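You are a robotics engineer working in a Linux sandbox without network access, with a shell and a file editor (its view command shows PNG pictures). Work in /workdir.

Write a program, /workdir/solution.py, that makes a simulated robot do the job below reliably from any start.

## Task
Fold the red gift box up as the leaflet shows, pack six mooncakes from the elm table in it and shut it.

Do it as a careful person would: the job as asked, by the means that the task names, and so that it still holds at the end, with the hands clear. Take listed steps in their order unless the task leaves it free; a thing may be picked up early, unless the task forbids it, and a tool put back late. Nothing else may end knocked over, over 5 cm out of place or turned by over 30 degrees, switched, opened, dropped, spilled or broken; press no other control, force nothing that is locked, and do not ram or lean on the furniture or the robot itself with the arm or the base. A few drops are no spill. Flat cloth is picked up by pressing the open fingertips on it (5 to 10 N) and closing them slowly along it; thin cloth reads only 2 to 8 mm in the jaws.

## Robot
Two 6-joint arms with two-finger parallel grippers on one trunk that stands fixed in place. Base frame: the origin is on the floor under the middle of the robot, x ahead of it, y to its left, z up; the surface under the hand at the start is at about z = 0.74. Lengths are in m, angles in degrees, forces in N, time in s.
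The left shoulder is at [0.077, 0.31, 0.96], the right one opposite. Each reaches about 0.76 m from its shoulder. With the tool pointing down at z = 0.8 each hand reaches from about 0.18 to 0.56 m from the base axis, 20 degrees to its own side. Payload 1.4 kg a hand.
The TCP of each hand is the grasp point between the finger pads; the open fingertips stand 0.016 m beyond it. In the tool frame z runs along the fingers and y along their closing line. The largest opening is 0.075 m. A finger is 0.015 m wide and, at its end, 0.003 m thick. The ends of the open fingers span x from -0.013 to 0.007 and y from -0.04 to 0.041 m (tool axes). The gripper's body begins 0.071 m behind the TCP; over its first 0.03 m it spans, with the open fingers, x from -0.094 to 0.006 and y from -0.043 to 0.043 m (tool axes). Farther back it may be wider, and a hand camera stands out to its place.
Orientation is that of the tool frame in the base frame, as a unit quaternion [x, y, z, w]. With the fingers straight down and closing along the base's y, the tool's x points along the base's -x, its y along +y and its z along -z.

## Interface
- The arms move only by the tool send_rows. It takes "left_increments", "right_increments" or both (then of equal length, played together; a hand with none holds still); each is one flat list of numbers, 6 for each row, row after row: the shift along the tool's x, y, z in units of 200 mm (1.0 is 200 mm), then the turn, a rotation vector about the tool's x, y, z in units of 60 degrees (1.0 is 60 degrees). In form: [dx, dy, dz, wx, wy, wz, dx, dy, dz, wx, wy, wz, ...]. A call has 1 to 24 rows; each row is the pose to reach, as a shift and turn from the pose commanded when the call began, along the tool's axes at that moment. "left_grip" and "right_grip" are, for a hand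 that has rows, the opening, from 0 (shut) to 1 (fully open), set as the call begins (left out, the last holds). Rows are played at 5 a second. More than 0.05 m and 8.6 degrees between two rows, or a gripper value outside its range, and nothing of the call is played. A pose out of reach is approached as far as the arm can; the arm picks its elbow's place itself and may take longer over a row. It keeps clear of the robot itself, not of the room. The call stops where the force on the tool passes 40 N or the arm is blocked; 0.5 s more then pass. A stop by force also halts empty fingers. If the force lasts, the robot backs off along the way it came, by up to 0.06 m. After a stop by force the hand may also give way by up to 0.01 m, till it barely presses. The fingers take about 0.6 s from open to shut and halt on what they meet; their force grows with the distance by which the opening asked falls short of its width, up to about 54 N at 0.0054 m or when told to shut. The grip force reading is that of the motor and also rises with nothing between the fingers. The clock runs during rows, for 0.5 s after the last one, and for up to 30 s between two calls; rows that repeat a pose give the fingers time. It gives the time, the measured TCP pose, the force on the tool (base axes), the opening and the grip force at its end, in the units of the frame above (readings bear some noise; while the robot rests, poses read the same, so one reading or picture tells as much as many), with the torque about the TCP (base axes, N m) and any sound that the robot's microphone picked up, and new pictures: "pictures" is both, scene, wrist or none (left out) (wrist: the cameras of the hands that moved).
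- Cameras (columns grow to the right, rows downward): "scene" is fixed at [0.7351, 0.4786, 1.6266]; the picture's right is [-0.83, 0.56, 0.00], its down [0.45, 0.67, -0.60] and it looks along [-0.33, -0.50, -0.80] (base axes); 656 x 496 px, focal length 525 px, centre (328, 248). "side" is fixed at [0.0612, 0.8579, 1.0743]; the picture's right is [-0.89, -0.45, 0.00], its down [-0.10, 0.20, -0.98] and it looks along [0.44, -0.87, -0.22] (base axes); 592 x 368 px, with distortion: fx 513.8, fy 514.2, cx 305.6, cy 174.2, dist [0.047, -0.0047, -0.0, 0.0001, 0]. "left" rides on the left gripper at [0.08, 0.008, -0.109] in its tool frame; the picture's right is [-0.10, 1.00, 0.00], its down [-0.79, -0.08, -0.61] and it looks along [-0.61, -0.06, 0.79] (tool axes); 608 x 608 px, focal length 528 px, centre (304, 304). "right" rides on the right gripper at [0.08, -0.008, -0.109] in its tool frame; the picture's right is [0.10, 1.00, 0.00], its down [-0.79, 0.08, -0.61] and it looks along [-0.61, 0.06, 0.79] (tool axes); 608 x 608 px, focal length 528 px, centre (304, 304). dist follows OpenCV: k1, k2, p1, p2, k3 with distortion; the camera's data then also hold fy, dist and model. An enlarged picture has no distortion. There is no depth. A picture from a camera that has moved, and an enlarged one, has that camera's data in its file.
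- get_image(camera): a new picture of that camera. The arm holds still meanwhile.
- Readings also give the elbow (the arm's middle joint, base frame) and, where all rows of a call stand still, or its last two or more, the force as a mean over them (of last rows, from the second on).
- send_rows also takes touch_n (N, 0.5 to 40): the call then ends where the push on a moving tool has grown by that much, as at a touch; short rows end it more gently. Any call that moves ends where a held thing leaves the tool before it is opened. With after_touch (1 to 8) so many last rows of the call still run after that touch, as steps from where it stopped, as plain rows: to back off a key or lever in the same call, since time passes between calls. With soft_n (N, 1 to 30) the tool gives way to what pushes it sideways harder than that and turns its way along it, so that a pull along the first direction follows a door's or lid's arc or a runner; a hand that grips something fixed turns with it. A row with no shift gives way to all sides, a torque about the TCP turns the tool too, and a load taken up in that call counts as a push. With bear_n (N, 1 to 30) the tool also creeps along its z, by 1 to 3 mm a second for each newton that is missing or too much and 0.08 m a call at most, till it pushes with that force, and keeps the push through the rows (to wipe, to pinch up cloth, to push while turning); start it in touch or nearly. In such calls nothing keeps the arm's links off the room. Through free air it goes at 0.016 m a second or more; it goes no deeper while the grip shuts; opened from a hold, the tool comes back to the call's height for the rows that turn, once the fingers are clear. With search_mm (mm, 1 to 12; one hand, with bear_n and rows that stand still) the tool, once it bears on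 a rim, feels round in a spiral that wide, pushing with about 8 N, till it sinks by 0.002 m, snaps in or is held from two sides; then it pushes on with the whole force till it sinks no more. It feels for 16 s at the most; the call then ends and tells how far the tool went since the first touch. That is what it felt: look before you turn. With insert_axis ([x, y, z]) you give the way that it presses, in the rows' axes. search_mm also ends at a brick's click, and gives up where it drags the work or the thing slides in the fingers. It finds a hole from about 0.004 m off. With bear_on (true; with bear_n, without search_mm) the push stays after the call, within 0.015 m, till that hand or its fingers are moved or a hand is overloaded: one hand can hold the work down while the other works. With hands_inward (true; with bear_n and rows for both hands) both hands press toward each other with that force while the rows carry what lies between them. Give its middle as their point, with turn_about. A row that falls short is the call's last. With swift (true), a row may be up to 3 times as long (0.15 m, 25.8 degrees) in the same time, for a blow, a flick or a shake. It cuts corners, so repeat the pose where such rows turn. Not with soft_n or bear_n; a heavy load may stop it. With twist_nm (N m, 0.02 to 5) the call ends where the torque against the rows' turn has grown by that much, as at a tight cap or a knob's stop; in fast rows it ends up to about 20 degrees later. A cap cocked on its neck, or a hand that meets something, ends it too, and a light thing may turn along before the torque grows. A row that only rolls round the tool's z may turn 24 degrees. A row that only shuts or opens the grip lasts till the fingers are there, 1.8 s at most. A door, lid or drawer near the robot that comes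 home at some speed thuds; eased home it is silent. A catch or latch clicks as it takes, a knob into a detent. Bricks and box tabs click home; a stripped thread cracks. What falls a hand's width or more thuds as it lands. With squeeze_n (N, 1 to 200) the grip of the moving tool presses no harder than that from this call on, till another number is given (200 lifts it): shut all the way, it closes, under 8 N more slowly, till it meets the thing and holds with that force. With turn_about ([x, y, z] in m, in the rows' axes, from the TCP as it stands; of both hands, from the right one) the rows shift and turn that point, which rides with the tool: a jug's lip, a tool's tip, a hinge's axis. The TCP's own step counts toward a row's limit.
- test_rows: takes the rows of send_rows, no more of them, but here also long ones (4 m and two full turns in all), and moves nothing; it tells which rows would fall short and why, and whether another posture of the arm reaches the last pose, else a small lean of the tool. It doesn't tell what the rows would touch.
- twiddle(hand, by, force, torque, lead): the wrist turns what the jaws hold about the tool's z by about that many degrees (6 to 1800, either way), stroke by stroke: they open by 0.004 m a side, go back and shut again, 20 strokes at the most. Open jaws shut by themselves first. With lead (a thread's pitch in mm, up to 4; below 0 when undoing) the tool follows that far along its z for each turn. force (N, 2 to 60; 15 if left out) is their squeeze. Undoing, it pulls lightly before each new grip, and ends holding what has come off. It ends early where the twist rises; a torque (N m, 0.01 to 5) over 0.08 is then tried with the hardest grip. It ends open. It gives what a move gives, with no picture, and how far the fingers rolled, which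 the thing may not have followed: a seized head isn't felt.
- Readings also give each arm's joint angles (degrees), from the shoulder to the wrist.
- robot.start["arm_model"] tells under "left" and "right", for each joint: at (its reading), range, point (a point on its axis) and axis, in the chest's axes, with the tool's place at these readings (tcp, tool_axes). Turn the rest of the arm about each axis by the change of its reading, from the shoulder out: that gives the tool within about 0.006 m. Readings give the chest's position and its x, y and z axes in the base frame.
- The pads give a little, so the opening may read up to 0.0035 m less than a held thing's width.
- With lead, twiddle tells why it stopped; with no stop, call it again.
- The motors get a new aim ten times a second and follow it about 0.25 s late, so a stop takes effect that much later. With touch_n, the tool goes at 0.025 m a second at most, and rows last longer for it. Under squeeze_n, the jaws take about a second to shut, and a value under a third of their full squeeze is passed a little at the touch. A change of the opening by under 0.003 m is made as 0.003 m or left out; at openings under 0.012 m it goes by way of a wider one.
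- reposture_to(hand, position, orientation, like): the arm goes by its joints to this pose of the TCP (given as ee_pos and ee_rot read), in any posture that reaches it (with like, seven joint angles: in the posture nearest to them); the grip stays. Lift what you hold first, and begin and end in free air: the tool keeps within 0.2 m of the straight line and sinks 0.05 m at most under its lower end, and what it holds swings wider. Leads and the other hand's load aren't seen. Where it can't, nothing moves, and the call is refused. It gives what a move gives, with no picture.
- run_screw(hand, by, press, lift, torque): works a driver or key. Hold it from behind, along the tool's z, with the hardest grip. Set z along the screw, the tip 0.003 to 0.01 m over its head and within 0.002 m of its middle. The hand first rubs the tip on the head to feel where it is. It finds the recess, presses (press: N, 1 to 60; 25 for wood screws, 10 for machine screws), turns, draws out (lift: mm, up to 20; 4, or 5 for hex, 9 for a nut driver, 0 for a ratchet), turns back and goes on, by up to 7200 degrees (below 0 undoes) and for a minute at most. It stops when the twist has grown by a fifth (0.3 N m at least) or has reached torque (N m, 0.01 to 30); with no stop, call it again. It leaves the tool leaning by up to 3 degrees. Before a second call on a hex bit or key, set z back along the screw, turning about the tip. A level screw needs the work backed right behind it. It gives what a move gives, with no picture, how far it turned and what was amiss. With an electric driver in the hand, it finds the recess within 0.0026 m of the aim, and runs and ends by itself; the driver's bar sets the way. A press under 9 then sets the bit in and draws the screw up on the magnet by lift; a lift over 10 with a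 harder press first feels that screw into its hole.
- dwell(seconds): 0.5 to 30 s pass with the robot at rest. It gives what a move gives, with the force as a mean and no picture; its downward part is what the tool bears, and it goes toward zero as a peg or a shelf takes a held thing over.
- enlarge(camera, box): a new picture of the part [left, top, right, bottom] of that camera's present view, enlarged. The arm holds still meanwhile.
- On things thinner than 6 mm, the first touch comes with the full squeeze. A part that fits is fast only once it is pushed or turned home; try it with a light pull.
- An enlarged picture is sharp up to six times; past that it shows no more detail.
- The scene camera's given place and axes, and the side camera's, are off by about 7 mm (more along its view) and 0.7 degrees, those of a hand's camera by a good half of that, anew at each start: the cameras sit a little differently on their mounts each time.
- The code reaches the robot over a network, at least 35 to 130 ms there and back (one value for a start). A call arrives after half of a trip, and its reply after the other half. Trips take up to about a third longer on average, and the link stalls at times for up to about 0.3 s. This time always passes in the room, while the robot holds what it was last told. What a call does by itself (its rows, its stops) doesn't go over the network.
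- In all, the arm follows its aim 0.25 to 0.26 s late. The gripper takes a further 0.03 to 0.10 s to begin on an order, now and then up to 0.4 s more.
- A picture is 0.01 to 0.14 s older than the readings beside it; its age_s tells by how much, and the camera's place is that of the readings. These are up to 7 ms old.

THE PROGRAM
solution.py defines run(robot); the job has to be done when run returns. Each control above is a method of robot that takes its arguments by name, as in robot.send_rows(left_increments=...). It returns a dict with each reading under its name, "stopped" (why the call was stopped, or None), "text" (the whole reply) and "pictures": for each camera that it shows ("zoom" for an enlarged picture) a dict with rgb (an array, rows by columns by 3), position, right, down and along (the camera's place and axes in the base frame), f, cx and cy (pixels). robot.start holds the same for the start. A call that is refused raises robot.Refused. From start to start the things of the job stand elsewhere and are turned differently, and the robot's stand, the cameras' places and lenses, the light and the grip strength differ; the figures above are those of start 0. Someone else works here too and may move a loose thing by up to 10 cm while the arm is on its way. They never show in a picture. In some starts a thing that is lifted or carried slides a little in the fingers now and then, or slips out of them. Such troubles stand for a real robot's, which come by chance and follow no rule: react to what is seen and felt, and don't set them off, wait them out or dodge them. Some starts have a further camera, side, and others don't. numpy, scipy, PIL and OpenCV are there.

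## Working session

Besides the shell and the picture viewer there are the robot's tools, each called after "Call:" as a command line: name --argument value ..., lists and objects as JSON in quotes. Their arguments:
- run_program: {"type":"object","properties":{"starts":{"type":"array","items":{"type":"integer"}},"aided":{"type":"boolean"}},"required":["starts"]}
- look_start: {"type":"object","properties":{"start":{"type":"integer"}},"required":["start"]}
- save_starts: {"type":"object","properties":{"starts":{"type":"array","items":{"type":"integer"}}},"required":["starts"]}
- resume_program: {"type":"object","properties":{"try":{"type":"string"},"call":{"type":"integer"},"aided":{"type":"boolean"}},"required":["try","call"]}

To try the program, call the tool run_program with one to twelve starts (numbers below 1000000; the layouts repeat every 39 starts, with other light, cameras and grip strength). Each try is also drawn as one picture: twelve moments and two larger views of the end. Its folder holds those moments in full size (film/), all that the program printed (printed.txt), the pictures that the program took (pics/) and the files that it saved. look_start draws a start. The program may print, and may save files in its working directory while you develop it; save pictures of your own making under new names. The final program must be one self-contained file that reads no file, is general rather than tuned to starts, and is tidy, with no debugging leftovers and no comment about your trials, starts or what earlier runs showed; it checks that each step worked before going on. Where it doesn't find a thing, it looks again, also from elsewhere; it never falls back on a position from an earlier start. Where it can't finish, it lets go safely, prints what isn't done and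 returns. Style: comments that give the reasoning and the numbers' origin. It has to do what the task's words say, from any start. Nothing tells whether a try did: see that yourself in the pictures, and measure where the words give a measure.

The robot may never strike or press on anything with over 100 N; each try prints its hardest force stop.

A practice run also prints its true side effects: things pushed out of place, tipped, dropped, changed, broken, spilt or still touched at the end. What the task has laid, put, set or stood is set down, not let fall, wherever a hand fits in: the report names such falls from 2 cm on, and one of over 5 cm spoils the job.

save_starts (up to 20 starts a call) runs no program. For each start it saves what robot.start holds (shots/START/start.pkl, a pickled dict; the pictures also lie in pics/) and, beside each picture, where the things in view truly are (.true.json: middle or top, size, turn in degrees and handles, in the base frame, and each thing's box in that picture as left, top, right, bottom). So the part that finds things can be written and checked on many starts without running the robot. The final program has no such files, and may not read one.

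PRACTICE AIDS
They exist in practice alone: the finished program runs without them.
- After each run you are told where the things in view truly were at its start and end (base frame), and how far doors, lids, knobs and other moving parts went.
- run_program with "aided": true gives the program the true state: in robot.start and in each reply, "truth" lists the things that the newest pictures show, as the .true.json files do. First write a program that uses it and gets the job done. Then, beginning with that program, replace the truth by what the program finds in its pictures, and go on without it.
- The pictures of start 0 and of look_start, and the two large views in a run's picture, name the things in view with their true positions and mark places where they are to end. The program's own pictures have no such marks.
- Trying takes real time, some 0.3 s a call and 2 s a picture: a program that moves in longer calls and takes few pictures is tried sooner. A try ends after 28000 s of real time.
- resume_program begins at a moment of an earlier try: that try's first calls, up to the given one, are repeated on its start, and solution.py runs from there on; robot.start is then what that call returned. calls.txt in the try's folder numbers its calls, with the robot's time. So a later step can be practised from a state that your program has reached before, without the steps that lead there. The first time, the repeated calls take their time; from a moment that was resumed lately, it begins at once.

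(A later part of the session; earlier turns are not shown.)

```bash
cd /workdir; cat dev/sk.py
```

```text
LENGTH = {"side": 0.041, "inner": 0.0401, "flap": 0.0325, "wing": 0.033}
FLAT = np.eye(4)


def kind(name):
    return name if isinstance(name, str) else name[0]


def tipped(s, tilt, pivot):
    """The floor's motion that raises side s, about a line on the table under the other side."""
    return about([-s * pivot, 0, 0], turn(-s * Y, tilt))


class Bite:
    """A way for the jaws to take a panel: where along its crease, how slanted, and which way round."""

    def __init__(self, name, along, slant, flip):
        self.name, self.along, self.slant, self.flip = name, along, slant, flip
        self.axis, self.length = PANELS[name][2], LENGTH.get(kind(name))
        self.touch = tuple(lineage(name)[:2]) + ("floor",)[:len(lineage(name)) == 1]

    def motion(self, folds, floor):
        return floor @ fold(folds)[self.name]

    def held(self, folds, out, floor=FLAT, width=0.004, force=0 * Z):
        T = self.motion(folds, floor) @ grasp(self.name, self.along, out, self.slant, self.flip)
        return Key(T, width, force, folds=folds, touch=self.touch, floor=floor)

    def under(self, folds, slope, width, depth, floor=FLAT, force=0 * Z, slant=1, skew=0):
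        """The outer finger against the free edge, the fingers' plane at a slope to the table."""
        edge = apply(self.motion(folds, floor), on_panel(self.name, self.along, self.length, -CARD / 2))
        R = turn(self.axis, slope) @ turn(np.cross(Z, self.axis), skew * np.sign(self.slant))
        axes = R @ grasp(self.name, 0, 0, slant * self.slant, self.flip)[:3, :3]
        # A slanted finger stands on a corner of its end.
        depth = depth - 0.004 * abs(np.sin(np.radians(slant * self.slant)))
        tip = edge - depth * R @ np.cross(Z, self.axis)
        return Key(pose(axes, tip + R @ Z * width / 2), width, force, -self.flip * Y * width / 2, folds, self.touch, floor)

    def lift(self, shape, lean, push, load=(0, 0)):
        """Land beside the free edge, lift it, and let it slide in between the fingers."""
        def edge(share):
            return apply(self.motion(*shape(share)), on_panel(self.name, self.along, self.length))

        clear = 0.024 / edge(0.2)[2] * 0.2
        keys = []
        for share, width, depth, slant, skew in ((0, 70, 0, 0, -6), (0.8 * clear, 60, 0, 0, -6), (clear, 60, 0, 1, -6),
                                                 (clear + 0.06, 45, 0, 1, 5), (0.6, 30, 0, 1, 2), (1, 19, 0, 1, 0), (1, 19, 24, 1, 0)):
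            folds, floor = shape(share)
            rise = (edge(share + 0.01) - edge(share))
            force = push * unit(np.cross(self.axis, rise)) + np.interp(share, [0, 0.4, 1], [0, *load]) * unit(rise)
            keys.append(self.under(folds, 83 - (lean - 7) * share ** 2, width * MM, depth * MM, floor, force, slant, skew))
        beside = keys[0].but(0.012 * np.cross(Z, self.axis), force=-6 * Z)
        return [beside.but(0.045 * Z, force=0 * Z), beside, keys[0].but(force=keys[0].force - 4 * Z)] + keys[1:]


def near_shape(tilt):
    return lambda share: ({}, tipped(1, share * tilt, 0.1375))


def far_shape(tilt):
    return lambda share: ({NEAR: OVER - tilt * (1 - share)}, tipped(-1, share * tilt, 0.0964))


def front_shape(share):
    soft = min(share / 0.45, 1)
    return {"front": 58 * share, "rim": 9 * soft, "inner": 7 * soft}, FLAT


def lid_shape(share):
    return {"back": 26 * share, "lid": 17 * share, "flap": 3 * share}, FLAT


def from_above(name, depth, lean, flip):
    """A bite on an ear or a wing from the end of its crease that is uppermost once it stands."""
    axis = PANELS[name][2]
    sign, top = (name[1] * axis[0], 0.0176) if "ear" in name[0] else (axis[1], 0.054)
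    return Bite(name, sign * (top - depth), -sign * (90 - lean), flip)


def pressing(g, side, point, tilt, swing, roll, force, states=(({}, FLAT),)):
    """A shut hand bearing on the flat card or the table, leaning back toward its own shoulder."""
    out = point - apply(inverse(g.B), g.h[side].chain.point[0])
    azimuth = np.degrees(np.arctan2(out[1], out[0])) + swing
    R = aim(heading(azimuth, tilt), -heading(azimuth + roll))
    T = pose(R, point + 0.004 * Z * np.hypot(*R[2, :2]))
    return [Key(T, 0, force, folds=folds, touch=("floor", ("side", 1), ("side", -1)), floor=floor) for folds, floor in states]


def land(g, side, key, tag=None):
    free = key.but(force=0 * Z)
    g.do(side, free.but((0, 0, 0.005)), free.but((0, 0, -0.008)), key, step=0.012, joint_step=3, tag=tag)


SLANTS = [0, -20, 20, -35, 35, -50, 50]
ALONGS = [-0.045, 0, 0.045]
NEAR, FAR = ("side", 1), ("side", -1)
OVER = 147
EAR = 148


def other(side):
    return SIDES[side == "left"]


def pair(first, second):
    """The roomiest two of two rankings that leave room between the arms as well."""
    best = None
    for a, b in itertools.product(first, second):
        if a[1] != b[1] and (best is None or min(a[0], b[0]) > best[0]):
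            score = min(a[0], b[0], between(a[4], b[4]) / 0.1)
            if best is None or score > best[0]:
                best = score, a, b
    return best or (-9, None, None)


def take_edge(g, side, keys):
    g.travel(side, keys[0])
    land(g, side, keys[1], 'landed')
    g.do(side, keys[2], step=0.008, joint_step=3, tag='touch')
    for key in keys[3:]:
        g.do(side, key, grip=key.width, step=0.012, turn_step=4, joint_step=5, tag='lift')
    g.do(side, key.but(force=key.force / 2), grip=0, squeeze_n=200, hold=3, tag='pinch')


def let_go(g, side, key, width=0.03):
    g.do(side, key, grip=width, hold=2)
    g.do(side, key.but(back=0.05), step=0.03)


def arc(bite, start, end, out, folds={}, force=-4 * Z):
    count = int(np.ceil(abs(end - start) / 20))
    return [bite.held({**folds, bite.name: a}, out, force=force) for a in np.linspace(start, end, count + 1)[1:]]


def wait(g, seconds, side=None, key=None):
    g.call('dwell', seconds=seconds)


def straddle(bite, folds, width, pinned, force):
    """Both fingertips level with the card, the inner one bearing on the parent panel near the crease."""
    key = bite.held({**folds, bite.name: 90}, 0.0)
    stand = 0.005 * abs(np.sin(np.radians(bite.slant))) + CARD / 2
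    out = np.cross(Z, bite.axis)
    return key.but(out * (width / 2 - pinned) + stand * Z, width=width, force=force, at=bite.flip * Y * width / 2,
                   folds=folds)


def near_side(g):
    def near(tl, *how):
        b = Bite(NEAR, *how)
        k = b.lift(near_shape(tl[0]), tl[1], 4)
        return [b.held({NEAR: OVER}, 0.022, force=-4 * Z), k[2], k[-2], k[4], b.held({NEAR: 20, FAR: 48}, 0.022, tipped(1, 48, 0.0964))]

    def helper(y, *v):
        return (pressing(g, second, np.array([-0.145, y, 0]), *v, 2 * X - 9 * Z, [({}, FLAT), ({}, tipped(1, 30, 0.1375))]))

    def presser(y, *v):
        return pressing(g, second, np.array([-0.102, y, CARD]), *v, -16 * Z, [({FAR: 48}, tipped(1, 48, 0.0964))])

    best = None
    for side in SIDES:
        second = other(side)
        lifts = g.rank(near, [[(30, 30), (38, 22)], [0, -0.03, 0.03], [-30, 30], [1, -1]], [side], must=False)
        if not lifts or lifts[0][0] < 0.2: continue
        stops = g.rank(helper, [[0, -0.03, 0.03], [5, 20, 35], [-60, -35, 0, 35, 60], [0, -90, 90]], [second], top=50, must=False)
        presses = g.rank(presser, [[0.02, 0.05], [5, 20, 35], [-60, -35, 0, 35, 60], [0, -90, 90]], [second], top=50, must=False)
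        for lift in lifts[:4]:
            a, b = pair([lift], [s for s in stops if abs(s[2][0] - (-lift[2][1])) < 0.031]), pair([lift], presses)
            if best is None or min(a[0], b[0]) > best[0]:
                best = min(a[0], b[0]), lift, a[2], b[2]
    score, lift, stop, press = best
    g.say(score, lift[:3], stop[:3], press[:3])
    side, second, stop, press = lift[1], stop[1], stop[3][0], press[3][0]
    (tilt, lean), bite = lift[2][0], Bite(NEAR, *lift[2][1:])
    g.travel(second, stop.but(0.05 * Z, force=0 * Z, touch=()))
    land(g, second, stop, 'stop')
    take_edge(g, side, bite.lift(near_shape(tilt), lean, 4))
    free = press.but(force=0 * Z)
    g.do(second, stop.but(force=0 * Z), stop.but(0.05 * Z, force=0 * Z), free.but(0.06 * Z), tag='hop')
    g.do(second, free.but(0.03 * Z), free, press, step=0.012, joint_step=3, tag='press')
    g.do(side, bite.held({NEAR: 20, FAR: 48}, 0.022, tipped(1, 48, 0.0964)), tag='raised')
    wait(g, 5)
    g.do(second, free, free.but(0.07 * Z), tag='off')
    g.park(second)
    g.do(side, bite.held({NEAR: 50}, 0.022, tipped(1, 20, 0.0964)), bite.held({NEAR: 80}, 0.022, tipped(1, 6, 0.0964)), tag='lowered')
    g.do(side, *arc(bite, 80, OVER, 0.022), step=0.008, tag='over', pictures='both')
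    wait(g, 10)
    key = bite.held({NEAR: 90}, 0.022)
    g.do(side, key, tag='back')
    let_go(g, side, key)
    g.park(side)


def far_side(g):
    def far(*how):
        b = Bite(FAR, *how)
        return [straddle(b, {}, 0.066, 0.012, -8 * Z), b.held({FAR: OVER}, 0.017, force=-4 * Z), b.held({FAR: 90}, 0.017), b.held({FAR: 90}, 0.06, width=0.03)]
    found = g.rank(far, [ALONGS, SLANTS, [1, -1]])
    g.say([(round(f[0], 2), f[1], f[2]) for f in found[:4]], g.room(found[0][1], found[0][3], explain=True))
    _, side, how, keys, _ = found[0]
    bite = Bite(FAR, *how)
    g.travel(side, keys[0].but(0.05 * Z, force=0 * Z))
    land(g, side, keys[0], 'pinned')
    g.do(side, straddle(bite, {}, 0.04, 0.008, -8 * Z), grip=0.04, hold=1, tag='half')
    g.do(side, straddle(bite, {}, 0.02, 0.006, -8 * Z), grip=0.02, hold=2, tag='up')
    g.do(side, straddle(bite, {}, 0.02, 0.006, -10 * Z).but(0.004 * X), hold=1, tag='reseat')
    g.do(side, straddle(bite, {}, 0.008, 0.003, -8 * Z), grip=0.008, hold=2, tag='up')
    key = bite.held({FAR: 90}, 0.016)
    g.do(side, key, tag='raised')
    g.do(side, key, grip=0, hold=2, tag='pinch')
    g.do(side, *arc(bite, 90, OVER, 0.017), tag='over', pictures='both')
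    wait(g, 10)
    key = bite.held({FAR: 88}, 0.019)
    g.do(side, key, tag='back')
    let_go(g, side, key)
    g.park(side)


def leaning(g, side, point, tilt, swing, roll):
    out = point - apply(inverse(g.B), g.h[side].chain.point[0])
    azimuth = np.degrees(np.arctan2(out[1], out[0])) + swing
    return aim(heading(azimuth, tilt), -heading(azimuth + roll))


def holds(g, side, points, force=16):
    """Ways to bear on the flat card with both open fingertips."""
    def make(point, tilt, swing, roll):
        R = leaning(g, side, np.array([*point, 0]), tilt, swing, roll)
        key = Key(pose(R, [*point, CARD + 0.004 * np.hypot(*R[2, :2])]), 0.06, -force * Z, touch=("floor", "lid", "back", "front", "rim", "inner", "flap"))
        return [key, key.but(0.05 * Z, force=0 * Z)]
    return g.rank(make, [points, [0, 15, 30], [-60, -30, 0, 30, 60], [0, 180]], [side], top=60)


def ear_keys(g, name, lean, flip, first, out=0.024):
    """Down over the standing ear, round its crease with it, part of the way back, and up."""
    bite = from_above(name, 0.018, lean, flip)
    skew = np.tan(np.radians(first - g.rest.get(name, 0)))

    def at(angle, width=0.004):
        return bite.held({("side", name[1]): 86, name: angle}, out, width=width)

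    start = at(first, 0.028 + 0.03 * abs(skew))
    start = start.but(-flip * start.T[:3, 1] * (out + 0.004) * skew, folds={})
    return [start.but(back=0.045), start, at(first), at(90), at(EAR), at(86), at(86, 0.022), at(86, 0.022).but(back=0.045)]


def ear_ways(g, side, name):
    found = g.rank(functools.partial(ear_keys, g, name), [[0, 12, 24, 36], [1, -1], [g.rest.get(name, 0) + d for d in (0, 18, 34)]], [side], top=24, must=False)
    return sorted([(min(f[0], 1) - f[2][2] / 200 - f[2][0] / 400, *f[1:]) for f in found], key=lambda f: -f[0])


def ears(g, end):
    side = "left" if end == "front ear" else "right"
    second = other(side)
    ways = [ear_ways(g, side, (end, s)) for s in (1, -1)]
    options = holds(g, second, [(0, 0.15), (0, 0.19)] if end == "front ear" else [(0, -0.1), (0, -0.135)])
    best = max(options, key=lambda h: min(pair([h], w)[0] for w in ways))
    g.say(best[:3])
    hold = best[3]
    g.travel(second, hold[1])
    land(g, second, hold[0], 'hold')
    for s, way in zip((1, -1), ways):
        score, _, way = pair([best], way)
        keys = way[3]
        g.say(score, way[:3], g.room(side, keys, explain=True))
        g.travel(side, keys[0])
        g.do(side, keys[1], hold=1)
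        g.do(side, keys[2], grip=0, step=0.006, hold=2, tag='pinch')
        g.do(side, *keys[3:5], step=0.012, turn_step=8, tag='turned')
        wait(g, 8)
        g.do(side, keys[5], turn_step=8)
        g.do(side, keys[6], grip=keys[6].width, hold=2)
        g.do(side, keys[7], tag='off', pictures='wrist')
        g.rest[end, s] = 85
    return side, second, hold


def rehold(g, side, old, new):
    if old is not None:
        g.do(side, old[0].but(force=0 * Z), old[1])
    g.travel(side, new[1])
    land(g, side, new[0], 'hold')
    return new


def front_wall(g, hold):
    def make(lean, *how):
        b = Bite("inner", *how)
        k = b.lift(front_shape, lean, 4.5, (4, 2.5))
        return [k[2], k[-2], k[4]] + [b.held({"front": f, "rim": r, "inner": i}, out, force=-push * Z) for f, r, i, out, push in
                                      ((28, 10, 62, 0.024, 4), (3, 18, 112, 0.024, 6), (25, 3, 72, 0.024, 0), (25, 3, 72, 0.07, 0))]
    found = g.rank(make, [[12, 20], [0, -0.018, 0.018], [-30, 30], [1, -1]], ["left"])
    g.say([(round(f[0], 2), f[1], f[2]) for f in found[:4]], g.room(found[0][1], found[0][3], explain=True))
    _, side, how, keys, _ = found[0]
    second = other(side)
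    bite = Bite("inner", *how[1:])
    early = (found[0][0], side, how, keys, g.room(side, keys[:3])[1])
    score, _, near = pair([early], holds(g, second, [(0, 0.02), (0, 0.04)], 22))
    g.say(score, near[:3])
    hold = rehold(g, second, hold, near[3])
    take_edge(g, side, bite.lift(front_shape, how[0], 4.5, (4, 2.5)))
    g.do(side, keys[3], step=0.012, tag='low')
    g.do(second, hold[0].but(force=0 * Z), hold[1])
    g.park(second)
    g.do(side, keys[4], step=0.012, tag='over')
    wait(g, 9)
    g.do(side, keys[5], tag='eased')
    let_go(g, side, keys[5])


def over_the_roof(g, slant, flip):
    """The outer finger pushes the front wall upright; the inner one rides on the roof and presses it down."""
    R = Bite("front", 0, slant, flip).held({"front": 90}, 0).T[:3, :3]
    stand = 0.004 * abs(np.sin(np.radians(slant)))

    def key(outer, across, force, folds):
        outer, across = np.array([0, *outer]) * MM, np.array([0, *across]) * MM
        T = pose(turn(X, angle_about(Y, across, X)) @ R, outer + across / 2 + stand * Z)
        return Key(T, np.linalg.norm(across), (0, *force), folds=dict(zip(("front", "rim", "inner"), folds)),
                   touch=("inner", "rim", "front"))

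    rest = [g.rest[name] for name in ("front", "rim", "inner")]
    return [key((-162, 65), (24, 33), (0, 0), rest), key((-162, 11), (24, 33), (0, 0), rest),
            key((-140, 11), (24, 33), (0, 0), rest), key((-120, 19), (24, 33), (1, 0), (36, 4, 82)),
            key((-97, 23), (24, 33), (2, 0), (50, 4, 92)), key((-85, 25), (24, 33), (5, 0), (70, 4, 85)),
            key((-76, 26), (24, 33), (6, 0), (90, 4, 72)), key((-76, 25), (27, 20), (3, -3), (90, 10, 88)),
            key((-76, 23), (26, 8), (2, -4), (90, 30, 98)), key((-76, 20), (18, 0), (1, -4), (90, 58, 100)),
            key((-75.4, 17), (9.4, 0), (0, -4), (90, 90, 90))]


def roll(g, hold):
    found = g.rank(functools.partial(over_the_roof, g), [SLANTS[:5], [1, -1]], ["left"])
    g.say([(round(f[0], 2), f[1], f[2]) for f in found[:4]], g.room(found[0][1], found[0][3], explain=True))
    score, way, floor = pair(found, holds(g, "right", [(0, 0.03), (0, 0.05)], 22))
    g.say(score, way[:3], floor[:3])
    _, side, how, keys, _ = way
    g.travel(side, keys[0])
    rehold(g, "right", hold, floor[3])
    g.do(side, keys[1], tag='beside', pictures='wrist')
    for key in keys[2:-1]:
        g.do(side, key, grip=key.width, step=0.006, turn_step=3, tag='roof', pictures='wrist', hold=15 * (key is keys[6]))
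    centre = keys[-1]
    g.do(side, centre, grip=0, squeeze_n=30, hold=4, tag='squeezed', pictures='wrist')
    g.do(side, centre.but(force=-20 * Z), step=0.006, hold=4, tag='pushed', pictures='wrist')
    g.do(side, centre.but(force=0 * Z), step=0.006, tag='eased')
    g.do(side, centre.but(force=0 * Z), grip=0.05, hold=3, tag='open', squeeze_n=200)
    g.do(side, centre.but(back=0.07, force=0 * Z), tag='up', pictures='wrist')


def both(g, keys, step=0.02, hold=0, tag=None, grips={}):
    """Both hands at once, key by key."""
    paths = {side: [] for side in keys}
    q = {side: g.h[side].chain.joints(g.h[side].cmd) for side in keys}
    for stage in zip(*keys.values()):
        ends = {side: g.angles_for(side, key)[1] for side, key in zip(keys, stage)}
        count = max(len(g.joint_path(side, [ends[side]], step, 6.0, 6, q[side])) for side in keys)
        for side in keys:
            paths[side] += [g.h[side].chain.forward(q[side] + (ends[side] - q[side]) * (k + 1) / count) for k in range(count)]
        q = ends
    g.check(g.play({side: path + path[-1:] * hold for side, path in paths.items()}, {s: w / JAWS for s, w in grips.items()}))
    if tag:
        for side in keys: g.report(side, keys[side][-1], tag)


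def drag(g, goal, press=7.0):
    """Slide the card over the table under the fingertips of both hands."""
    motion = inverse(g.B) @ goal

    def moved(key, share, slide=0.0):
        D = blend(np.eye(4), motion, share)
        way = apply(motion, key.T[:3, 3]) - key.T[:3, 3]
        return Key(D @ key.T, key.width, key.force + slide * press * way / max(np.linalg.norm(way), 0.02), touch=key.touch, floor=D)

    def ways(side, points):
        def make(point, tilt, swing, roll):
            R = leaning(g, side, np.array([*point, 0]), tilt, swing, roll)
            key = Key(pose(R, [*point, CARD + 0.004 * np.hypot(*R[2, :2])]), 0.03, -press * Z, touch=("floor", "lid", "back", "front", "rim", "inner", "flap"))
            return [key, moved(key, 1, 0.5), key.but(0.05 * Z, force=0 * Z)]
        return g.rank(make, [points, [0, 15, 30], [-30, 0, 30], [0, 180]], [side], top=10)

    score, *found = pair(ways("left", [(0, -0.095), (0, -0.05)]), ways("right", [(0, 0.2), (0, 0.16)]))
    g.say(score, [f[:3] for f in found])
    for f in found:
        g.travel(f[1], f[3][2])
    keys = {f[1]: f[3][0] for f in found}
    both(g, {side: [k.but(0.005 * Z, force=0 * Z), k.but(-0.004 * Z, force=0 * Z), k] for side, k in keys.items()}, 0.012, tag='down')
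    both(g, {side: [moved(k, u, 0.4) for u in (0.25, 0.5, 0.75, 1)] for side, k in keys.items()}, 0.015, 1, 'dragged')
    both(g, {side: [moved(k, 1), moved(k, 1).but(0.05 * Z, force=0 * Z)] for side, k in keys.items()}, 0.012, tag='up')


def bearing(g, side, point, tilt, swing, force, folds, touch, back=0.01):
    """The sloping edge of the shut fingers laid across a standing edge."""
    R = leaning(g, side, point, tilt, swing, 0)
    at = np.array([-0.006 - 0.74 * back, 0, -back])
    return Key(pose(R, point - R @ at), 0, force, at, folds, touch)
```

```bash
cd /workdir; cat dev/e39.py dev/e40.py dev/e41.py dev/e43.py dev/vis.py dev/est.py dev/flat.py; cat runs/082*/out.txt | cut -c1-250
```

```text
def front_rim(g, hold):
    stages = ((70, 10, 9, 8), (78, 20, 18, 16), (78, 32, 20, 20), (66, 44, 18, 18), (45, 62, 16, 12), (15, 95, 15, 6), (28, 56, 4, 0))
    def make(lean, *how):
        b = Bite("inner", *how)
        k = b.lift(front_shape, lean, 4.5, (4, 2.5))
        return [k[2], k[-2], k[4]] + [b.held({"front": f, "rim": r, "inner": i}, 0.024, force=-push * Z) for f, r, i, push in stages]
    found = g.rank(make, [[12, 20], [0, -0.018, 0.018], [-30, 30], [1, -1]], ["left"])
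    g.say([(round(f[0], 2), f[1], f[2]) for f in found[:4]], g.room(found[0][1], found[0][3], explain=True))
    _, side, how, keys, _ = found[0]
    second = other(side)
    bite = Bite("inner", *how[1:])
    early = (found[0][0], side, how, keys, g.room(side, keys[:4])[1])
    score, _, near = pair([early], holds(g, second, [(0, 0.02), (0, 0.04)], 22))
    g.say(score, near[:3])
    hold = rehold(g, second, hold, near[3])
    take_edge(g, side, bite.lift(front_shape, how[0], 4.5, (4, 2.5)))
    g.do(side, keys[3], step=0.012, tag='low')
    g.do(second, hold[0].but(force=0 * Z), hold[1])
    g.park(second)
    for key in keys[4:-1]:
        g.do(side, key, step=0.006, turn_step=3, hold=1, tag='over', pictures='wrist')
    wait(g, 9)
    g.do(side, keys[-1], tag='eased')
    let_go(g, side, keys[-1])

def work(g):
    g.sync()
    side, second, hold = ears(g, 'back ear')
    g.do(second, hold[0].but(force=0*Z), hold[1])
    g.park('left')
    g.sync()
    side, second, hold = ears(g, 'front ear')
    g.park('left')
    g.sync()
    front_rim(g, hold)
    g.park('left')
    g.sync()
    g.zoom((0,-60,0),.1)
def work(g):
    g.sync()
    def make(slant, flip):
        R = Bite("front", 0, slant, flip).held({"front": 90}, 0).T[:3, :3]
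        stand = 0.004 * abs(np.sin(np.radians(slant)))
        def key(outer, across, force, folds):
            outer, across = np.array([0, *outer]) * MM, np.array([0, *across]) * MM
            T = pose(turn(X, angle_about(Y, across, X)) @ R, outer + across / 2 + stand * Z)
            return Key(T, np.linalg.norm(across), (0, *force), folds=dict(zip(("front", "rim", "inner"), folds)), touch=("inner", "rim", "front"))
        rest = [g.rest[name] for name in ("front", "rim", "inner")]
        A=(27,36)
        return [key((-162, 65), A, (0, 0), rest), key((-162, 11), A, (0, 0), rest),
            key((-140, 11), A, (0, 0), rest), key((-120, 17), A, (1, 0), (36, 68, 4)),
            key((-97, 21), A, (2, 0), (50, 70, 4)), key((-85, 24), A, (5, 0), (70, 65, 4)),
            key((-76, 26), A, (6, 0), (90, 60, 3)), key((-76, 26), (36, 27), (3, -2), (90, 75, 4)),
            key((-76, 25), (38, 17), (2, -6), (90, 92, 8)), key((-76, 23), (37, 10), (1, -12), (90, 95, 25)),
            key((-76, 19), (34, 5), (1, -12), (90, 95, 40)), key((-76, 15), (26, 1), (0, -8), (90, 92, 62)),
            key((-76, 12), (18, 0), (0, -6), (90, 80, 88)), key((-75.4, 11), (11, 0), (0, -6), (90, 90, 90))]
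    found = g.rank(make, [SLANTS[:5], [1, -1]], ["left"])
    g.say([(round(f[0], 2), f[1], f[2]) for f in found[:4]], g.room(found[0][1], found[0][3], explain=True))
    score, way, floor = pair(found, holds(g, "right", [(0, 0.03), (0, 0.05)], 22))
    g.say(score, way[:3], floor[:3])
    _, side, how, keys, _ = way
    g.travel(side, keys[0])
    hold = rehold(g, "right", None, floor[3])
    g.do(side, keys[1], tag='beside')
    for i,key in enumerate(keys[2:],2):
        if i>6: g.do(side, key, step=0.006, turn_step=3, tag='move')
        g.do(side, key, grip=key.width, step=0.006, turn_step=3, tag='roof %d'%i, pictures='wrist', hold=2)
        if i==8:
            g.do('right', hold[0].but(force=0 * Z), hold[1]); g.park('right')
    centre = keys[-1]
    g.do(side, centre, grip=0, squeeze_n=200, hold=4, tag='squeezed', pictures='wrist')
    g.do(side, centre.but(force=0 * Z), step=0.006, tag='eased')
    g.do(side, centre.but(force=0 * Z), grip=0.04, hold=3, tag='open')
    g.do(side, centre.but(back=0.07, force=0 * Z), tag='up', pictures='wrist')
    g.park('left'); g.sync(); g.zoom((0,-60,0),.1)
def work(g):
    h=g.h['left']
    def grip(w,n,rows,tag):
        g.play({'left':[h.cmd]*rows},{'left':w/JAWS},squeeze_n=n); g.report('left',Key(g.at('left')),tag)
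    for n in (7,10,14,20):
        grip(0,n,10,'squeeze %d'%n)
    grip(0,6,10,'less')
    grip(.014,200,10,'open')
    grip(.03,200,10,'open')
    g.call('get_image',camera='left')
def work(g):
    side='left'; h=g.h[side]
    g.sync()
    here=Key(g.at(side),.03)
    g.say(here.T[:3,3])
    k=here.but(); k.T[1:3,3]=-.071,.026
    g.do(side,k,tag='up',hold=1)
    g.do(side,k,grip=0,squeeze_n=10,hold=10,tag='clamp')
    for f in (6,12,18,24):
        g.do(side,k.but(force=-f*Z),step=.004,hold=4,tag='push %d'%f)
    g.do(side,Key(g.at(side)),grip=.014,squeeze_n=200,hold=5,tag='open')
    g.do(side,Key(g.at(side)),grip=.03,hold=5,tag='open',pictures='wrist')


# The blank in its own frame (m): origin under the middle of the floor panel, y toward the lid.
CARD = 0.0027
HALF_OUTLINE = np.array([
    (0, 285.6), (75.5, 285.6), (87, 253.1), (92.5, 253.1), (92.5, 245.9), (125, 233.5), (125, 157.4),
    (117.9, 143.5), (110.7, 132.9), (101.9, 124.4), (96.9, 122.1), (92.6, 121.1), (92.6, 115.3),
    (96.4, 115.3), (96.4, 70.7), (99.9, 70.7), (99.9, 118.8), (125.6, 118.8), (135.6, 98.9),
    (135.6, 70.7), (137.5, 70.7), (137.5, -70.7), (135.6, -70.7), (135.6, -104.8), (125.7, -124.8),
    (100, -124.8), (100, -70.7), (97.9, -70.7), (97.9, -117), (94.1, -117), (90.9, -162),
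    (70.6, -162), (69.1, -164.9), (37.4, -164.9), (35.9, -162), (0, -162)]) / 1000
HALF_SLOT = np.array([(35, -65.9), (35, -70.7), (71.5, -70.7), (71.5, -65.9), (35, -65.9)]) / 1000


def redness(rgb):
    """log(R B / G^2): about 1.2 on the card, 0 on grey, below 0 on wood and pastry."""
    c = np.log(cv2.GaussianBlur(rgb.astype(np.float32), (0, 0), 0.8) + 6)
    return c[..., 0] + c[..., 2] - 2 * c[..., 1]


def sample(image, pixels):
    p = np.asarray(pixels, np.float32)
    flat = p.reshape(-1, p.shape[-2], 2) if p.ndim > 2 else p[None]
    out = cv2.remap(image, flat[..., 0], flat[..., 1], cv2.INTER_LINEAR, borderMode=cv2.BORDER_REPLICATE)
    return out.reshape(p.shape[:-1] + image.shape[2:])


def outline_points(spacing=0.004):
    pts, out, seg = [], [], []
    k = 0
    for line in (HALF_OUTLINE, HALF_SLOT):
        for a, b in zip(line[:-1], line[1:]):
            length = np.linalg.norm(b - a)
            n = int(length / spacing)
            d = (b - a) / length
            for s in (np.arange(n) + 0.5) / max(n, 1):
                for m in (1, -1):
                    p = a + s * (b - a)
                    pts.append((m * p[0], p[1], CARD)); out.append((-m * d[1], d[0], 0)); seg.append(k)
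            k += 1
    return np.array(pts), np.array(out), np.array(seg)


def finger_apex(view, guess):
    """The pixel of a fingertip's top in a hand picture, near a guess; None where it isn't clear."""
    red = cv2.GaussianBlur(view.rgb[..., 0].astype(np.float32), (0, 0), 0.7)
    u, v = np.round(guess).astype(int)
    left, top = u - 55, v - 45
    patch = cv2.resize(red[top:v + 60, left:u + 55], None, fx=4, fy=4, interpolation=cv2.INTER_LINEAR)
    dark, bright = np.percentile(patch[-80:], 8), np.percentile(patch[:160], 10)
    if bright < 1.5 * dark + 15:
        return None
    _, labels, stats, _ = cv2.connectedComponentsWithStats((patch < (dark + bright) / 2).astype(np.uint8))
    rows, columns = np.nonzero(labels == 1 + stats[1:, cv2.CC_STAT_AREA].argmax())
    first = rows.min()
    cap = (rows >= first + 16) & (rows < first + 32)
    if first == 0 or not cap.any() or not 24 < cap.sum() / 16 < 80:
        return None
    # The cap's area gives its top more finely than its first row does.
    height = np.count_nonzero(rows < first + 24) / (cap.sum() / 16)
    return np.array([left + (columns[cap].mean() + 0.5) / 4 - 0.5, top + (first + 24 - height) / 4 - 0.5])


# ---------------------------------------------------------------------------------------------
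# What the robot knows: one Gaussian over the arms' errors, the cameras' mounts and the box.

APEX = np.array([4.8, 2.0, 16.0]) * MM   # a shut finger's top as its camera sees it, tool axes


class Belief:
    def __init__(self):
        spreads = {"scene": [0.008, 0.008, 0.015, 0.012, 0.012, 0.012],
                   "box": [0.1, 0.1, 0.0005, 0.001, 0.001, 0.5],
                   "folds": [0.002] * len(CREASES)}
        for side in SIDES:
            spreads[side, "zero"] = np.radians([0.7] * 6)
            spreads[side, "sag"] = np.radians([0, 0.04, 0.05, 0.15, 0.15, 0])
            spreads[side, "play"] = np.radians([0.15, 0.2, 0.15, 0.2, 0.25, 0.25])
            spreads[side, "mount"] = [0.004, 0.004, 0.008, 0.007, 0.007, 0.007]
        ends = np.cumsum([len(v) for v in spreads.values()])
        self.part = {k: np.arange(e - len(v), e) for (k, v), e in zip(spreads.items(), ends)}
        self.spread = np.concatenate(list(spreads.values())) + 1e-7
        self.x = np.zeros(ends[-1])
        self.P = np.diag(self.spread ** 2)
        for side in SIDES:
            self[side, "sag"] = np.radians([0, 0.04, 0.05, 0.12, 0.1, 0])

    def __getitem__(self, key):
        return self.x[self.part[key]]

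    def __setitem__(self, key, value):
        self.x[self.part[key]] = value

    def forget(self, index, spread):
        self.P[index, :] = self.P[:, index] = 0
        self.P[index, index] = np.square(spread)

    def loosen(self, index, spread):
        self.P[index, index] += np.square(spread)

    def box(self):
        b = self["box"]
        return pose(rot([b[3], b[4], 0]) @ rot(b[5] * Z), b[:3])

    def folds(self):
        return dict(zip(CREASES, np.degrees(self["folds"])))

    def crease(self, name):
        return self.part["folds"][CREASES.index(name)]

    def joint_errors(self, hand, q):
        side = hand.side
        return np.degrees(self[side, "zero"] + self[side, "play"]
                          + self[side, "sag"] * hand.chain.weight_torques(q))

    def camera(self, view):
        """A picture's true camera pose, and each unknown's effect on it as (index, v, w) twists."""
        if view.hand is None:
            key, T, twists = "scene", view.T @ nudge(self["scene"]), []
        else:
            side, chain = view.hand.side, view.hand.chain
            key, q = (side, "mount"), view.q + self.joint_errors(view.hand, view.q)
            T = chain.forward(q) @ view.mount @ nudge(self[key])
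            load = chain.weight_torques(view.q)
            twists = [(self.part[side, name][j], gain * np.cross(p, a), gain * a)
                      for j, (p, a) in enumerate(zip(*chain.lines(q)))
                      for name, gain in (("zero", 1), ("play", 1), ("sag", load[j]))]
        for k, a in enumerate(T[:3, :3].T):
            twists += [(self.part[key][k], a, 0 * a), (self.part[key][k + 3], np.cross(T[:3, 3], a), a)]
        return T, twists

    def solve(self, measure, prior, rounds=3):
        """Gauss-Newton from the present mean; measure() gives weighted residuals and slopes."""
        information = np.linalg.inv(self.P / np.outer(self.spread, self.spread))
        for _ in range(rounds):
            r, J = measure()
            J = J * self.spread
            H = information + J.T @ J
            self.x = self.x - self.spread * np.linalg.solve(H, J.T @ r + information @ ((self.x - prior) / self.spread))
        return np.linalg.inv(H) * np.outer(self.spread, self.spread)

    def see_fingertips(self, view):
        """Tie the hand's camera to the fingers by the pixels of their open tips."""
        key = (view.hand.side, "mount")
        tips = np.array([APEX * [1, s, 1] + s * view.width / 2 * Y for s in (1, -1)])
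        found = [finger_apex(view, p) for p in view.project(tips, view.mount @ nudge(self[key]))]
        if found[0] is None or found[1] is None:
            return False

        def residuals(six):
            return (view.project(tips, view.mount @ nudge(six)) - found).ravel() / 0.6

        def measure():
            J = np.zeros((4, len(self.x)))
            r = residuals(self[key])
            J[:, self.part[key]] = np.array([residuals(self[key] + 1e-6 * e) - r for e in np.eye(6)]).T / 1e-6
            return r, J

        prior = self.x.copy()
        P = self.solve(measure, prior)
        if np.abs(residuals(self[key])).max() > 2.5:
            self.x = prior
            return False
        self.P = P
        return True

    def slopes(self, view, points, panels, normals):
        """Pixels of points of the blank, and how each unknown moves them along image normals."""
        T, twists = self.camera(view)
        B, placed = self.box(), fold(self.folds())
        motions = np.array([B @ placed[name] for name in NAMES])
        world = np.einsum("nij,nj->ni", motions[panels, :3, :3], points) + motions[panels, :3, 3]
        local = apply(inverse(T), world)
        depth = np.maximum(local[:, 2:], 1e-3)
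        g = np.hstack([normals, -(normals * local[:, :2]).sum(1, keepdims=True) / depth]) * view.f / depth
        g = g @ T[:3, :3].T
        moment = np.cross(world, g)
        J = np.zeros((len(points), len(self.x)))
        for index, v, w in twists:
            J[:, index] = -(g @ v + moment @ w)
        J[:, self.part["box"]] = np.hstack([g, np.cross(world - B[:3, 3], g)])
        for name in CREASES:
            _, point, axis, _ = PANELS[name]
            M = motions[NAMES.index(name)]
            carried = np.array([name in lineage(other) for other in NAMES])[panels]
            J[:, self.crease(name)] = carried * (np.cross(world - apply(M, point), g) @ (M[:3, :3] @ axis))
        return view.project(world, T), J


def finger_mask(belief, view):
    m = np.zeros(view.rgb.shape[:2], np.uint8)
    if view.hand is not None:
        C = view.mount @ nudge(belief[view.hand.side, "mount"])
        for s in (1, -1):
            pts = np.array([(7, -1, 18), (7, 6, 18), (-10, -1, 18), (-10, 6, 18), (8, -1, -60), (8, 28, -60), (-94, -1, -55), (-94, 28, -55)]) * MM
            pts = (pts + Y * view.width / 2) * [1, s, 1]
            cv2.fillConvexPoly(m, cv2.convexHull(view.project(pts, C).astype(np.int32)), 1)
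        m[int(view.project([0.012, 0, -0.05], C)[1]):] = 1
    return m


def see_flat(belief, view, ranges=(24, 12, 8, 5, 3, 2)):
    red, mask = redness(view.rgb), finger_mask(belief, view)
    prior = belief.x.copy()
    size = np.array(view.rgb.shape[1::-1])
    pts = EDGE_AT + CARD * Z
    for reach in ranges:
        T, _ = belief.camera(view)
        placed = fold(belief.folds()); B = belief.box()
        M = np.array([B @ placed[n] for n in NAMES])[EDGE_PANEL]
        at = lambda q: view.project(np.einsum("nij,nj->ni", M[:, :3, :3], q) + M[:, :3, 3], T)
        p = at(pts); t = at(pts + np.cross(EDGE_OUT, Z) * MM) - p
        n = np.stack([-t[:, 1], t[:, 0]], 1) / np.linalg.norm(t, axis=1)[:, None]
        n *= np.sign(((at(pts + EDGE_OUT * MM) - p) * n).sum(1))[:, None]
        s = np.arange(-reach - 2, reach + 2.01, 0.5)
        px = np.clip(p[:, None] + n[:, None] * s[None, :, None], -10, 1000)
        pr, mk = sample(red, px), sample(mask, px)
        g = (pr[:, :-8] - pr[:, 8:]) * (mk[:, :-8] == 0) * (mk[:, 8:] == 0) * (pr[:, :-8] > 0.6)
        k, val = g.argmax(1), g.max(1)
        ok = (p > 5).all(1) & (p < size - 5).all(1) & (val > 0.45) & (sample(mask, np.clip(p, -10, 1000)) == 0)
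        w = np.clip(g - val[:, None] * 0.6, 0, None) * (abs(np.arange(g.shape[1])[None] - k[:, None]) < 6)
        e = (p + n * ((w * s[4:-4]).sum(1) / (w.sum(1) + 1e-9))[:, None])[ok]
        if ok.sum() < 10:
            belief.x = prior
            return 0, 9
        def measure():
            q, J = belief.slopes(view, pts[ok], EDGE_PANEL[ok], n[ok])
            r = ((q - e) * n[ok]).sum(1)
            w = 1 / (max(1.5, reach / 3) * np.sqrt(1 + (r / max(0.7, reach / 3)) ** 2))
            measure.r = r
            return r * w, J * w[:, None]
        P = belief.solve(measure, prior)
    belief.P = P
    return int(ok.sum()), float(np.median(abs(measure.r)))
338 sync [0.434, 0.078] 160 rlw=85 rbe=82 lid=1 bw=31 rs=88 lf=73 rfe=90 fw=89 wt=80 iw=99 lfe=90 ls=91 llw=87 lbe=87
338 (1.2, 'left', [20, -1]) (np.float64(1.019613939110356), 'right', [0, 1]) (np.float64(2.34), ('joints', 9)) (np.float64(0.93), ('joints', 1)) [np.float64(0.08), np.float64(0.06), np.float64(0.037), np.float64(0.061)]
340 seat l err [3, -2, -8] F [0, 0, -8] w 20 4 box [0, 0] 0 (0, 0) bw=31 fw=89 lbe=87 ls=91 lid=1 rbe=84 rs=88 wt=80
342 under r err [0, -3, -2] F [1, 6, 3] w 0 46 box [0, 0] 0 (0, 0) fw=89 llw=87 ls=91 lid=1 lf=73 rlw=85 rs=88 wt=80
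343 push 2 r err [1, 0, -9] F [0, 5, 3] w 0 46 box [0, 0] 0 (0, 0) fw=89 llw=87 ls=91 lid=6 lf=73 rlw=85 rs=88 wt=80
343 push 2 l err [4, -3, -8] F [0, 0, -8] w 20 4 box [0, 0] 0 (0, 0) fw=89 llw=87 ls=91 lid=6 lf=73 rlw=85 rs=88 wt=80
344 push 3 r err [-1, -2, -2] F [0, 2, 1] w 0 46 box [0, 0] 0 (0, 0) bw=75 fw=89 llw=87 lid=12 lf=73 rlw=85 rs=88 wt=80
344 push 3 l err [3, -1, -9] F [0, 0, -7] w 20 4 box [0, 0] 0 (0, 0) bw=75 fw=89 llw=87 lid=12 lf=73 rlw=85 rs=88 wt=80
345 push 4 r err [0, -8, 1] F [0, 3, 2] w 0 46 box [0, 0] 0 (0, 0) bw=82 fw=89 lbe=89 llw=87 lid=12 lf=73 rbe=89 wt=80
345 push 4 l err [4, 1, -8] F [0, 2, -7] w 20 5 box [0, 0] 0 (0, 0) bw=82 fw=89 lbe=89 llw=87 lid=12 lf=73 rbe=89 wt=80
346 push 5 r err [-3, -15, 11] F [0, 0, 1] w 0 46 box [0, 0] 0 (0, 0) bw=91 fw=89 lbe=90 llw=87 lid=4 rbe=90 rs=88 wt=80
346 push 5 l err [4, 3, -7] F [0, 5, -7] w 20 4 box [0, 0] 0 (0, 0) bw=91 fw=89 lbe=90 llw=87 lid=4 rbe=90 rs=88 wt=80
347 push 6 r err [-3, -6, 14] F [0, -9, -4] w 0 46 box [0, 0] 0 (0, 0) bw=91 fw=90 lbe=93 llw=87 lid=4 rbe=93 rs=88 wt=80
347 push 6 l err [5, 3, -8] F [1, 6, -7] w 20 4 box [0, 0] 0 (0, 0) bw=91 fw=90 lbe=93 llw=87 lid=4 rbe=93 rs=88 wt=80
349 push 7 r err [1, -3, -10] F [0, 6, 5] w 0 46 box [0, -1] 0 (1, 0) bw=66 fw=89 llw=87 lid=4 lf=73 rbe=88 rlw=85 wt=80
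349 push 7 l err [4, -3, -10] F [0, 0, -7] w 20 7 box [0, -1] 0 (1, 0) bw=66 fw=89 llw=87 lid=4 lf=73 rbe=88 rlw=85 wt=80
350 push 8 r err [1, 0, -10] F [0, 4, 3] w 0 46 box [0, -1] 0 (1, 0) fw=89 llw=87 ls=90 lid=10 lf=73 rlw=85 rs=88 wt=80
350 push 8 l err [4, -3, -10] F [0, 0, -7] w 20 7 box [0, -1] 0 (1, 0) fw=89 llw=87 ls=90 lid=10 lf=73 rlw=85 rs=88 wt=80
351 push 9 r err [0, -6, -6] F [0, 1, 1] w 0 46 box [0, -1] 0 (0, 0) bw=91 fw=89 lbe=90 llw=87 lid=31 lf=73 rlw=85 wt=80
351 push 9 l err [4, 1, -9] F [0, 3, -7] w 20 7 box [0, -1] 0 (0, 0) bw=91 fw=89 lbe=90 llw=87 lid=31 lf=73 rlw=85 wt=80
352 push 10 r err [0, -3, -3] F [0, 0, -1] w 0 46 box [0, -1] 0 (0, 0) bw=91 fw=89 lbe=90 llw=87 lid=47 lf=73 rlw=85 wt=80
352 push 10 l err [4, 0, -9] F [0, 2, -7] w 20 7 box [0, -1] 0 (0, 0) bw=91 fw=89 lbe=90 llw=87 lid=47 lf=73 rlw=85 wt=80
353 push 11 r err [0, -5, 0] F [0, 1, -1] w 0 46 box [0, -1] 0 (0, 0) bw=91 fw=89 lbe=90 llw=88 lid=58 lf=73 rlw=86 wt=80
353 push 11 l err [4, -1, -9] F [0, 1, -7] w 20 7 box [0, -1] 0 (0, 0) bw=91 fw=89 lbe=90 llw=88 lid=58 lf=73 rlw=86 wt=80
355 ready l err [0, -1, -2] F [0, 0, 1] w 57 0 box [0, -1] 0 (0, 0) bw=91 lbe=90 llw=88 ls=90 lid=57 lf=48 rbe=90 rlw=86 wt=80
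356 vee l err [1, 0, 0] F [0, 0, -2] w 57 0 box [0, -1] 0 (0, 0) bw=91 fw=89 lbe=90 llw=88 lid=63 lf=48 rbe=90 rlw=86 wt=80
357 brace r err [-3, -6, 0] F [0, 2, 2] w 0 46 box [0, -2] 0 (0, 0) bw=91 fw=89 iw=99 lbe=90 llw=88 lid=63 lf=48 rbe=90 rlw=86 wt=80
358 fit l err [-1, -8, 10] F [-2, 2, -7] w 37 5 box [-1, 1] 0 (0, 0) bw=83 fw=89 lbe=89 llw=88 ls=90 lid=70 lf=26 rbe=89 rlw=86 wt=80
359 tuck r err [-2, -1, -4] F [0, -4, 2] w 0 46 box [-3, 1] 0 (0, 0) bw=84 fw=89 lbe=89 llw=88 ls=90 lid=74 lf=30 rbe=89 rlw=86 wt=80
359 tuck l err [-2, -18, 5] F [-2, 11, -6] w 29 4 box [-3, 1] 0 (0, 0) bw=84 fw=89 lbe=89 llw=88 ls=90 lid=74 lf=30 rbe=89 rlw=86 wt=80
361 tuck r err [-2, -1, -4] F [0, -4, 2] w 0 46 box [-3, 2] -1 (0, 0) bw=85 fw=89 iw=99 lbe=89 llw=88 ls=90 lid=82 lf=29 rbe=89 wt=80
361 tuck l err [-2, -20, -2] F [-2, 12, -5] w 29 5 box [-3, 2] -1 (0, 0) bw=85 fw=89 iw=99 lbe=89 llw=88 ls=90 lid=82 lf=29 rbe=89 wt=80
363 tuck r err [-2, -1, -4] F [0, -4, 2] w 0 46 box [-3, 2] 0 (0, 0) bw=86 fw=89 lbe=89 llw=88 ls=90 lid=90 lf=23 rbe=89 rlw=87 wt=80
363 tuck l err [-1, -21, -14] F [-1, 11, -3] w 29 5 box [-3, 2] 0 (0, 0) bw=86 fw=89 lbe=89 llw=88 ls=90 lid=90 lf=23 rbe=89 rlw=87 wt=80
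365 tuck r err [-3, -2, -4] F [0, 2, 3] w 0 46 box [-2, -1] 1 (0, 0) bw=86 fw=89 lbe=89 llw=88 lid=89 rbe=89 rlw=87 rs=88 wt=80
365 tuck l err [2, -7, -8] F [1, 0, 0] w 45 3 box [-2, -1] 1 (0, 0) bw=86 fw=89 lbe=89 llw=88 lid=89 rbe=89 rlw=87 rs=88 wt=80
367 off r err [0, -4, -7] F [0, 6, 5] w 0 46 box [-2, -1] 1 (0, 0) bw=86 fw=89 lbe=89 llw=88 lid=89 rbe=89 rlw=87 rs=88 wt=80
368 home l err [5, -8, -3] F [-1, 1, -15] w 42 1 box [-2, 0] 1 (0, 0) bw=87 fw=89 lbe=89 llw=88 ls=90 lid=93 lf=-32 rbe=89 rlw=87 rs=89 wt=80
371 off l err [1, -1, -4] F [0, 0, 1] w 42 0 box [-3, 1] 1 (0, 0) fw=89 iw=99 llw=88 ls=90 lid=69 lf=-7 rlw=87 rs=89 wt=80
373 sync [0.436, 0.077] 161 rlw=87 rbe=89 lid=69 bw=87 rs=89 lf=-2 rfe=90 fw=89 wt=80 iw=99 lfe=90 ls=90 llw=88 lbe=89
375 sync [0.436, 0.077] 161 rlw=86 rbe=89 lid=69 bw=87 rs=89 lf=-2 rfe=90 fw=89 wt=80 iw=99 lfe=90 ls=90 llw=88 lbe=89
376 real 293 cpu 4
376 checkpoint end call 376
```

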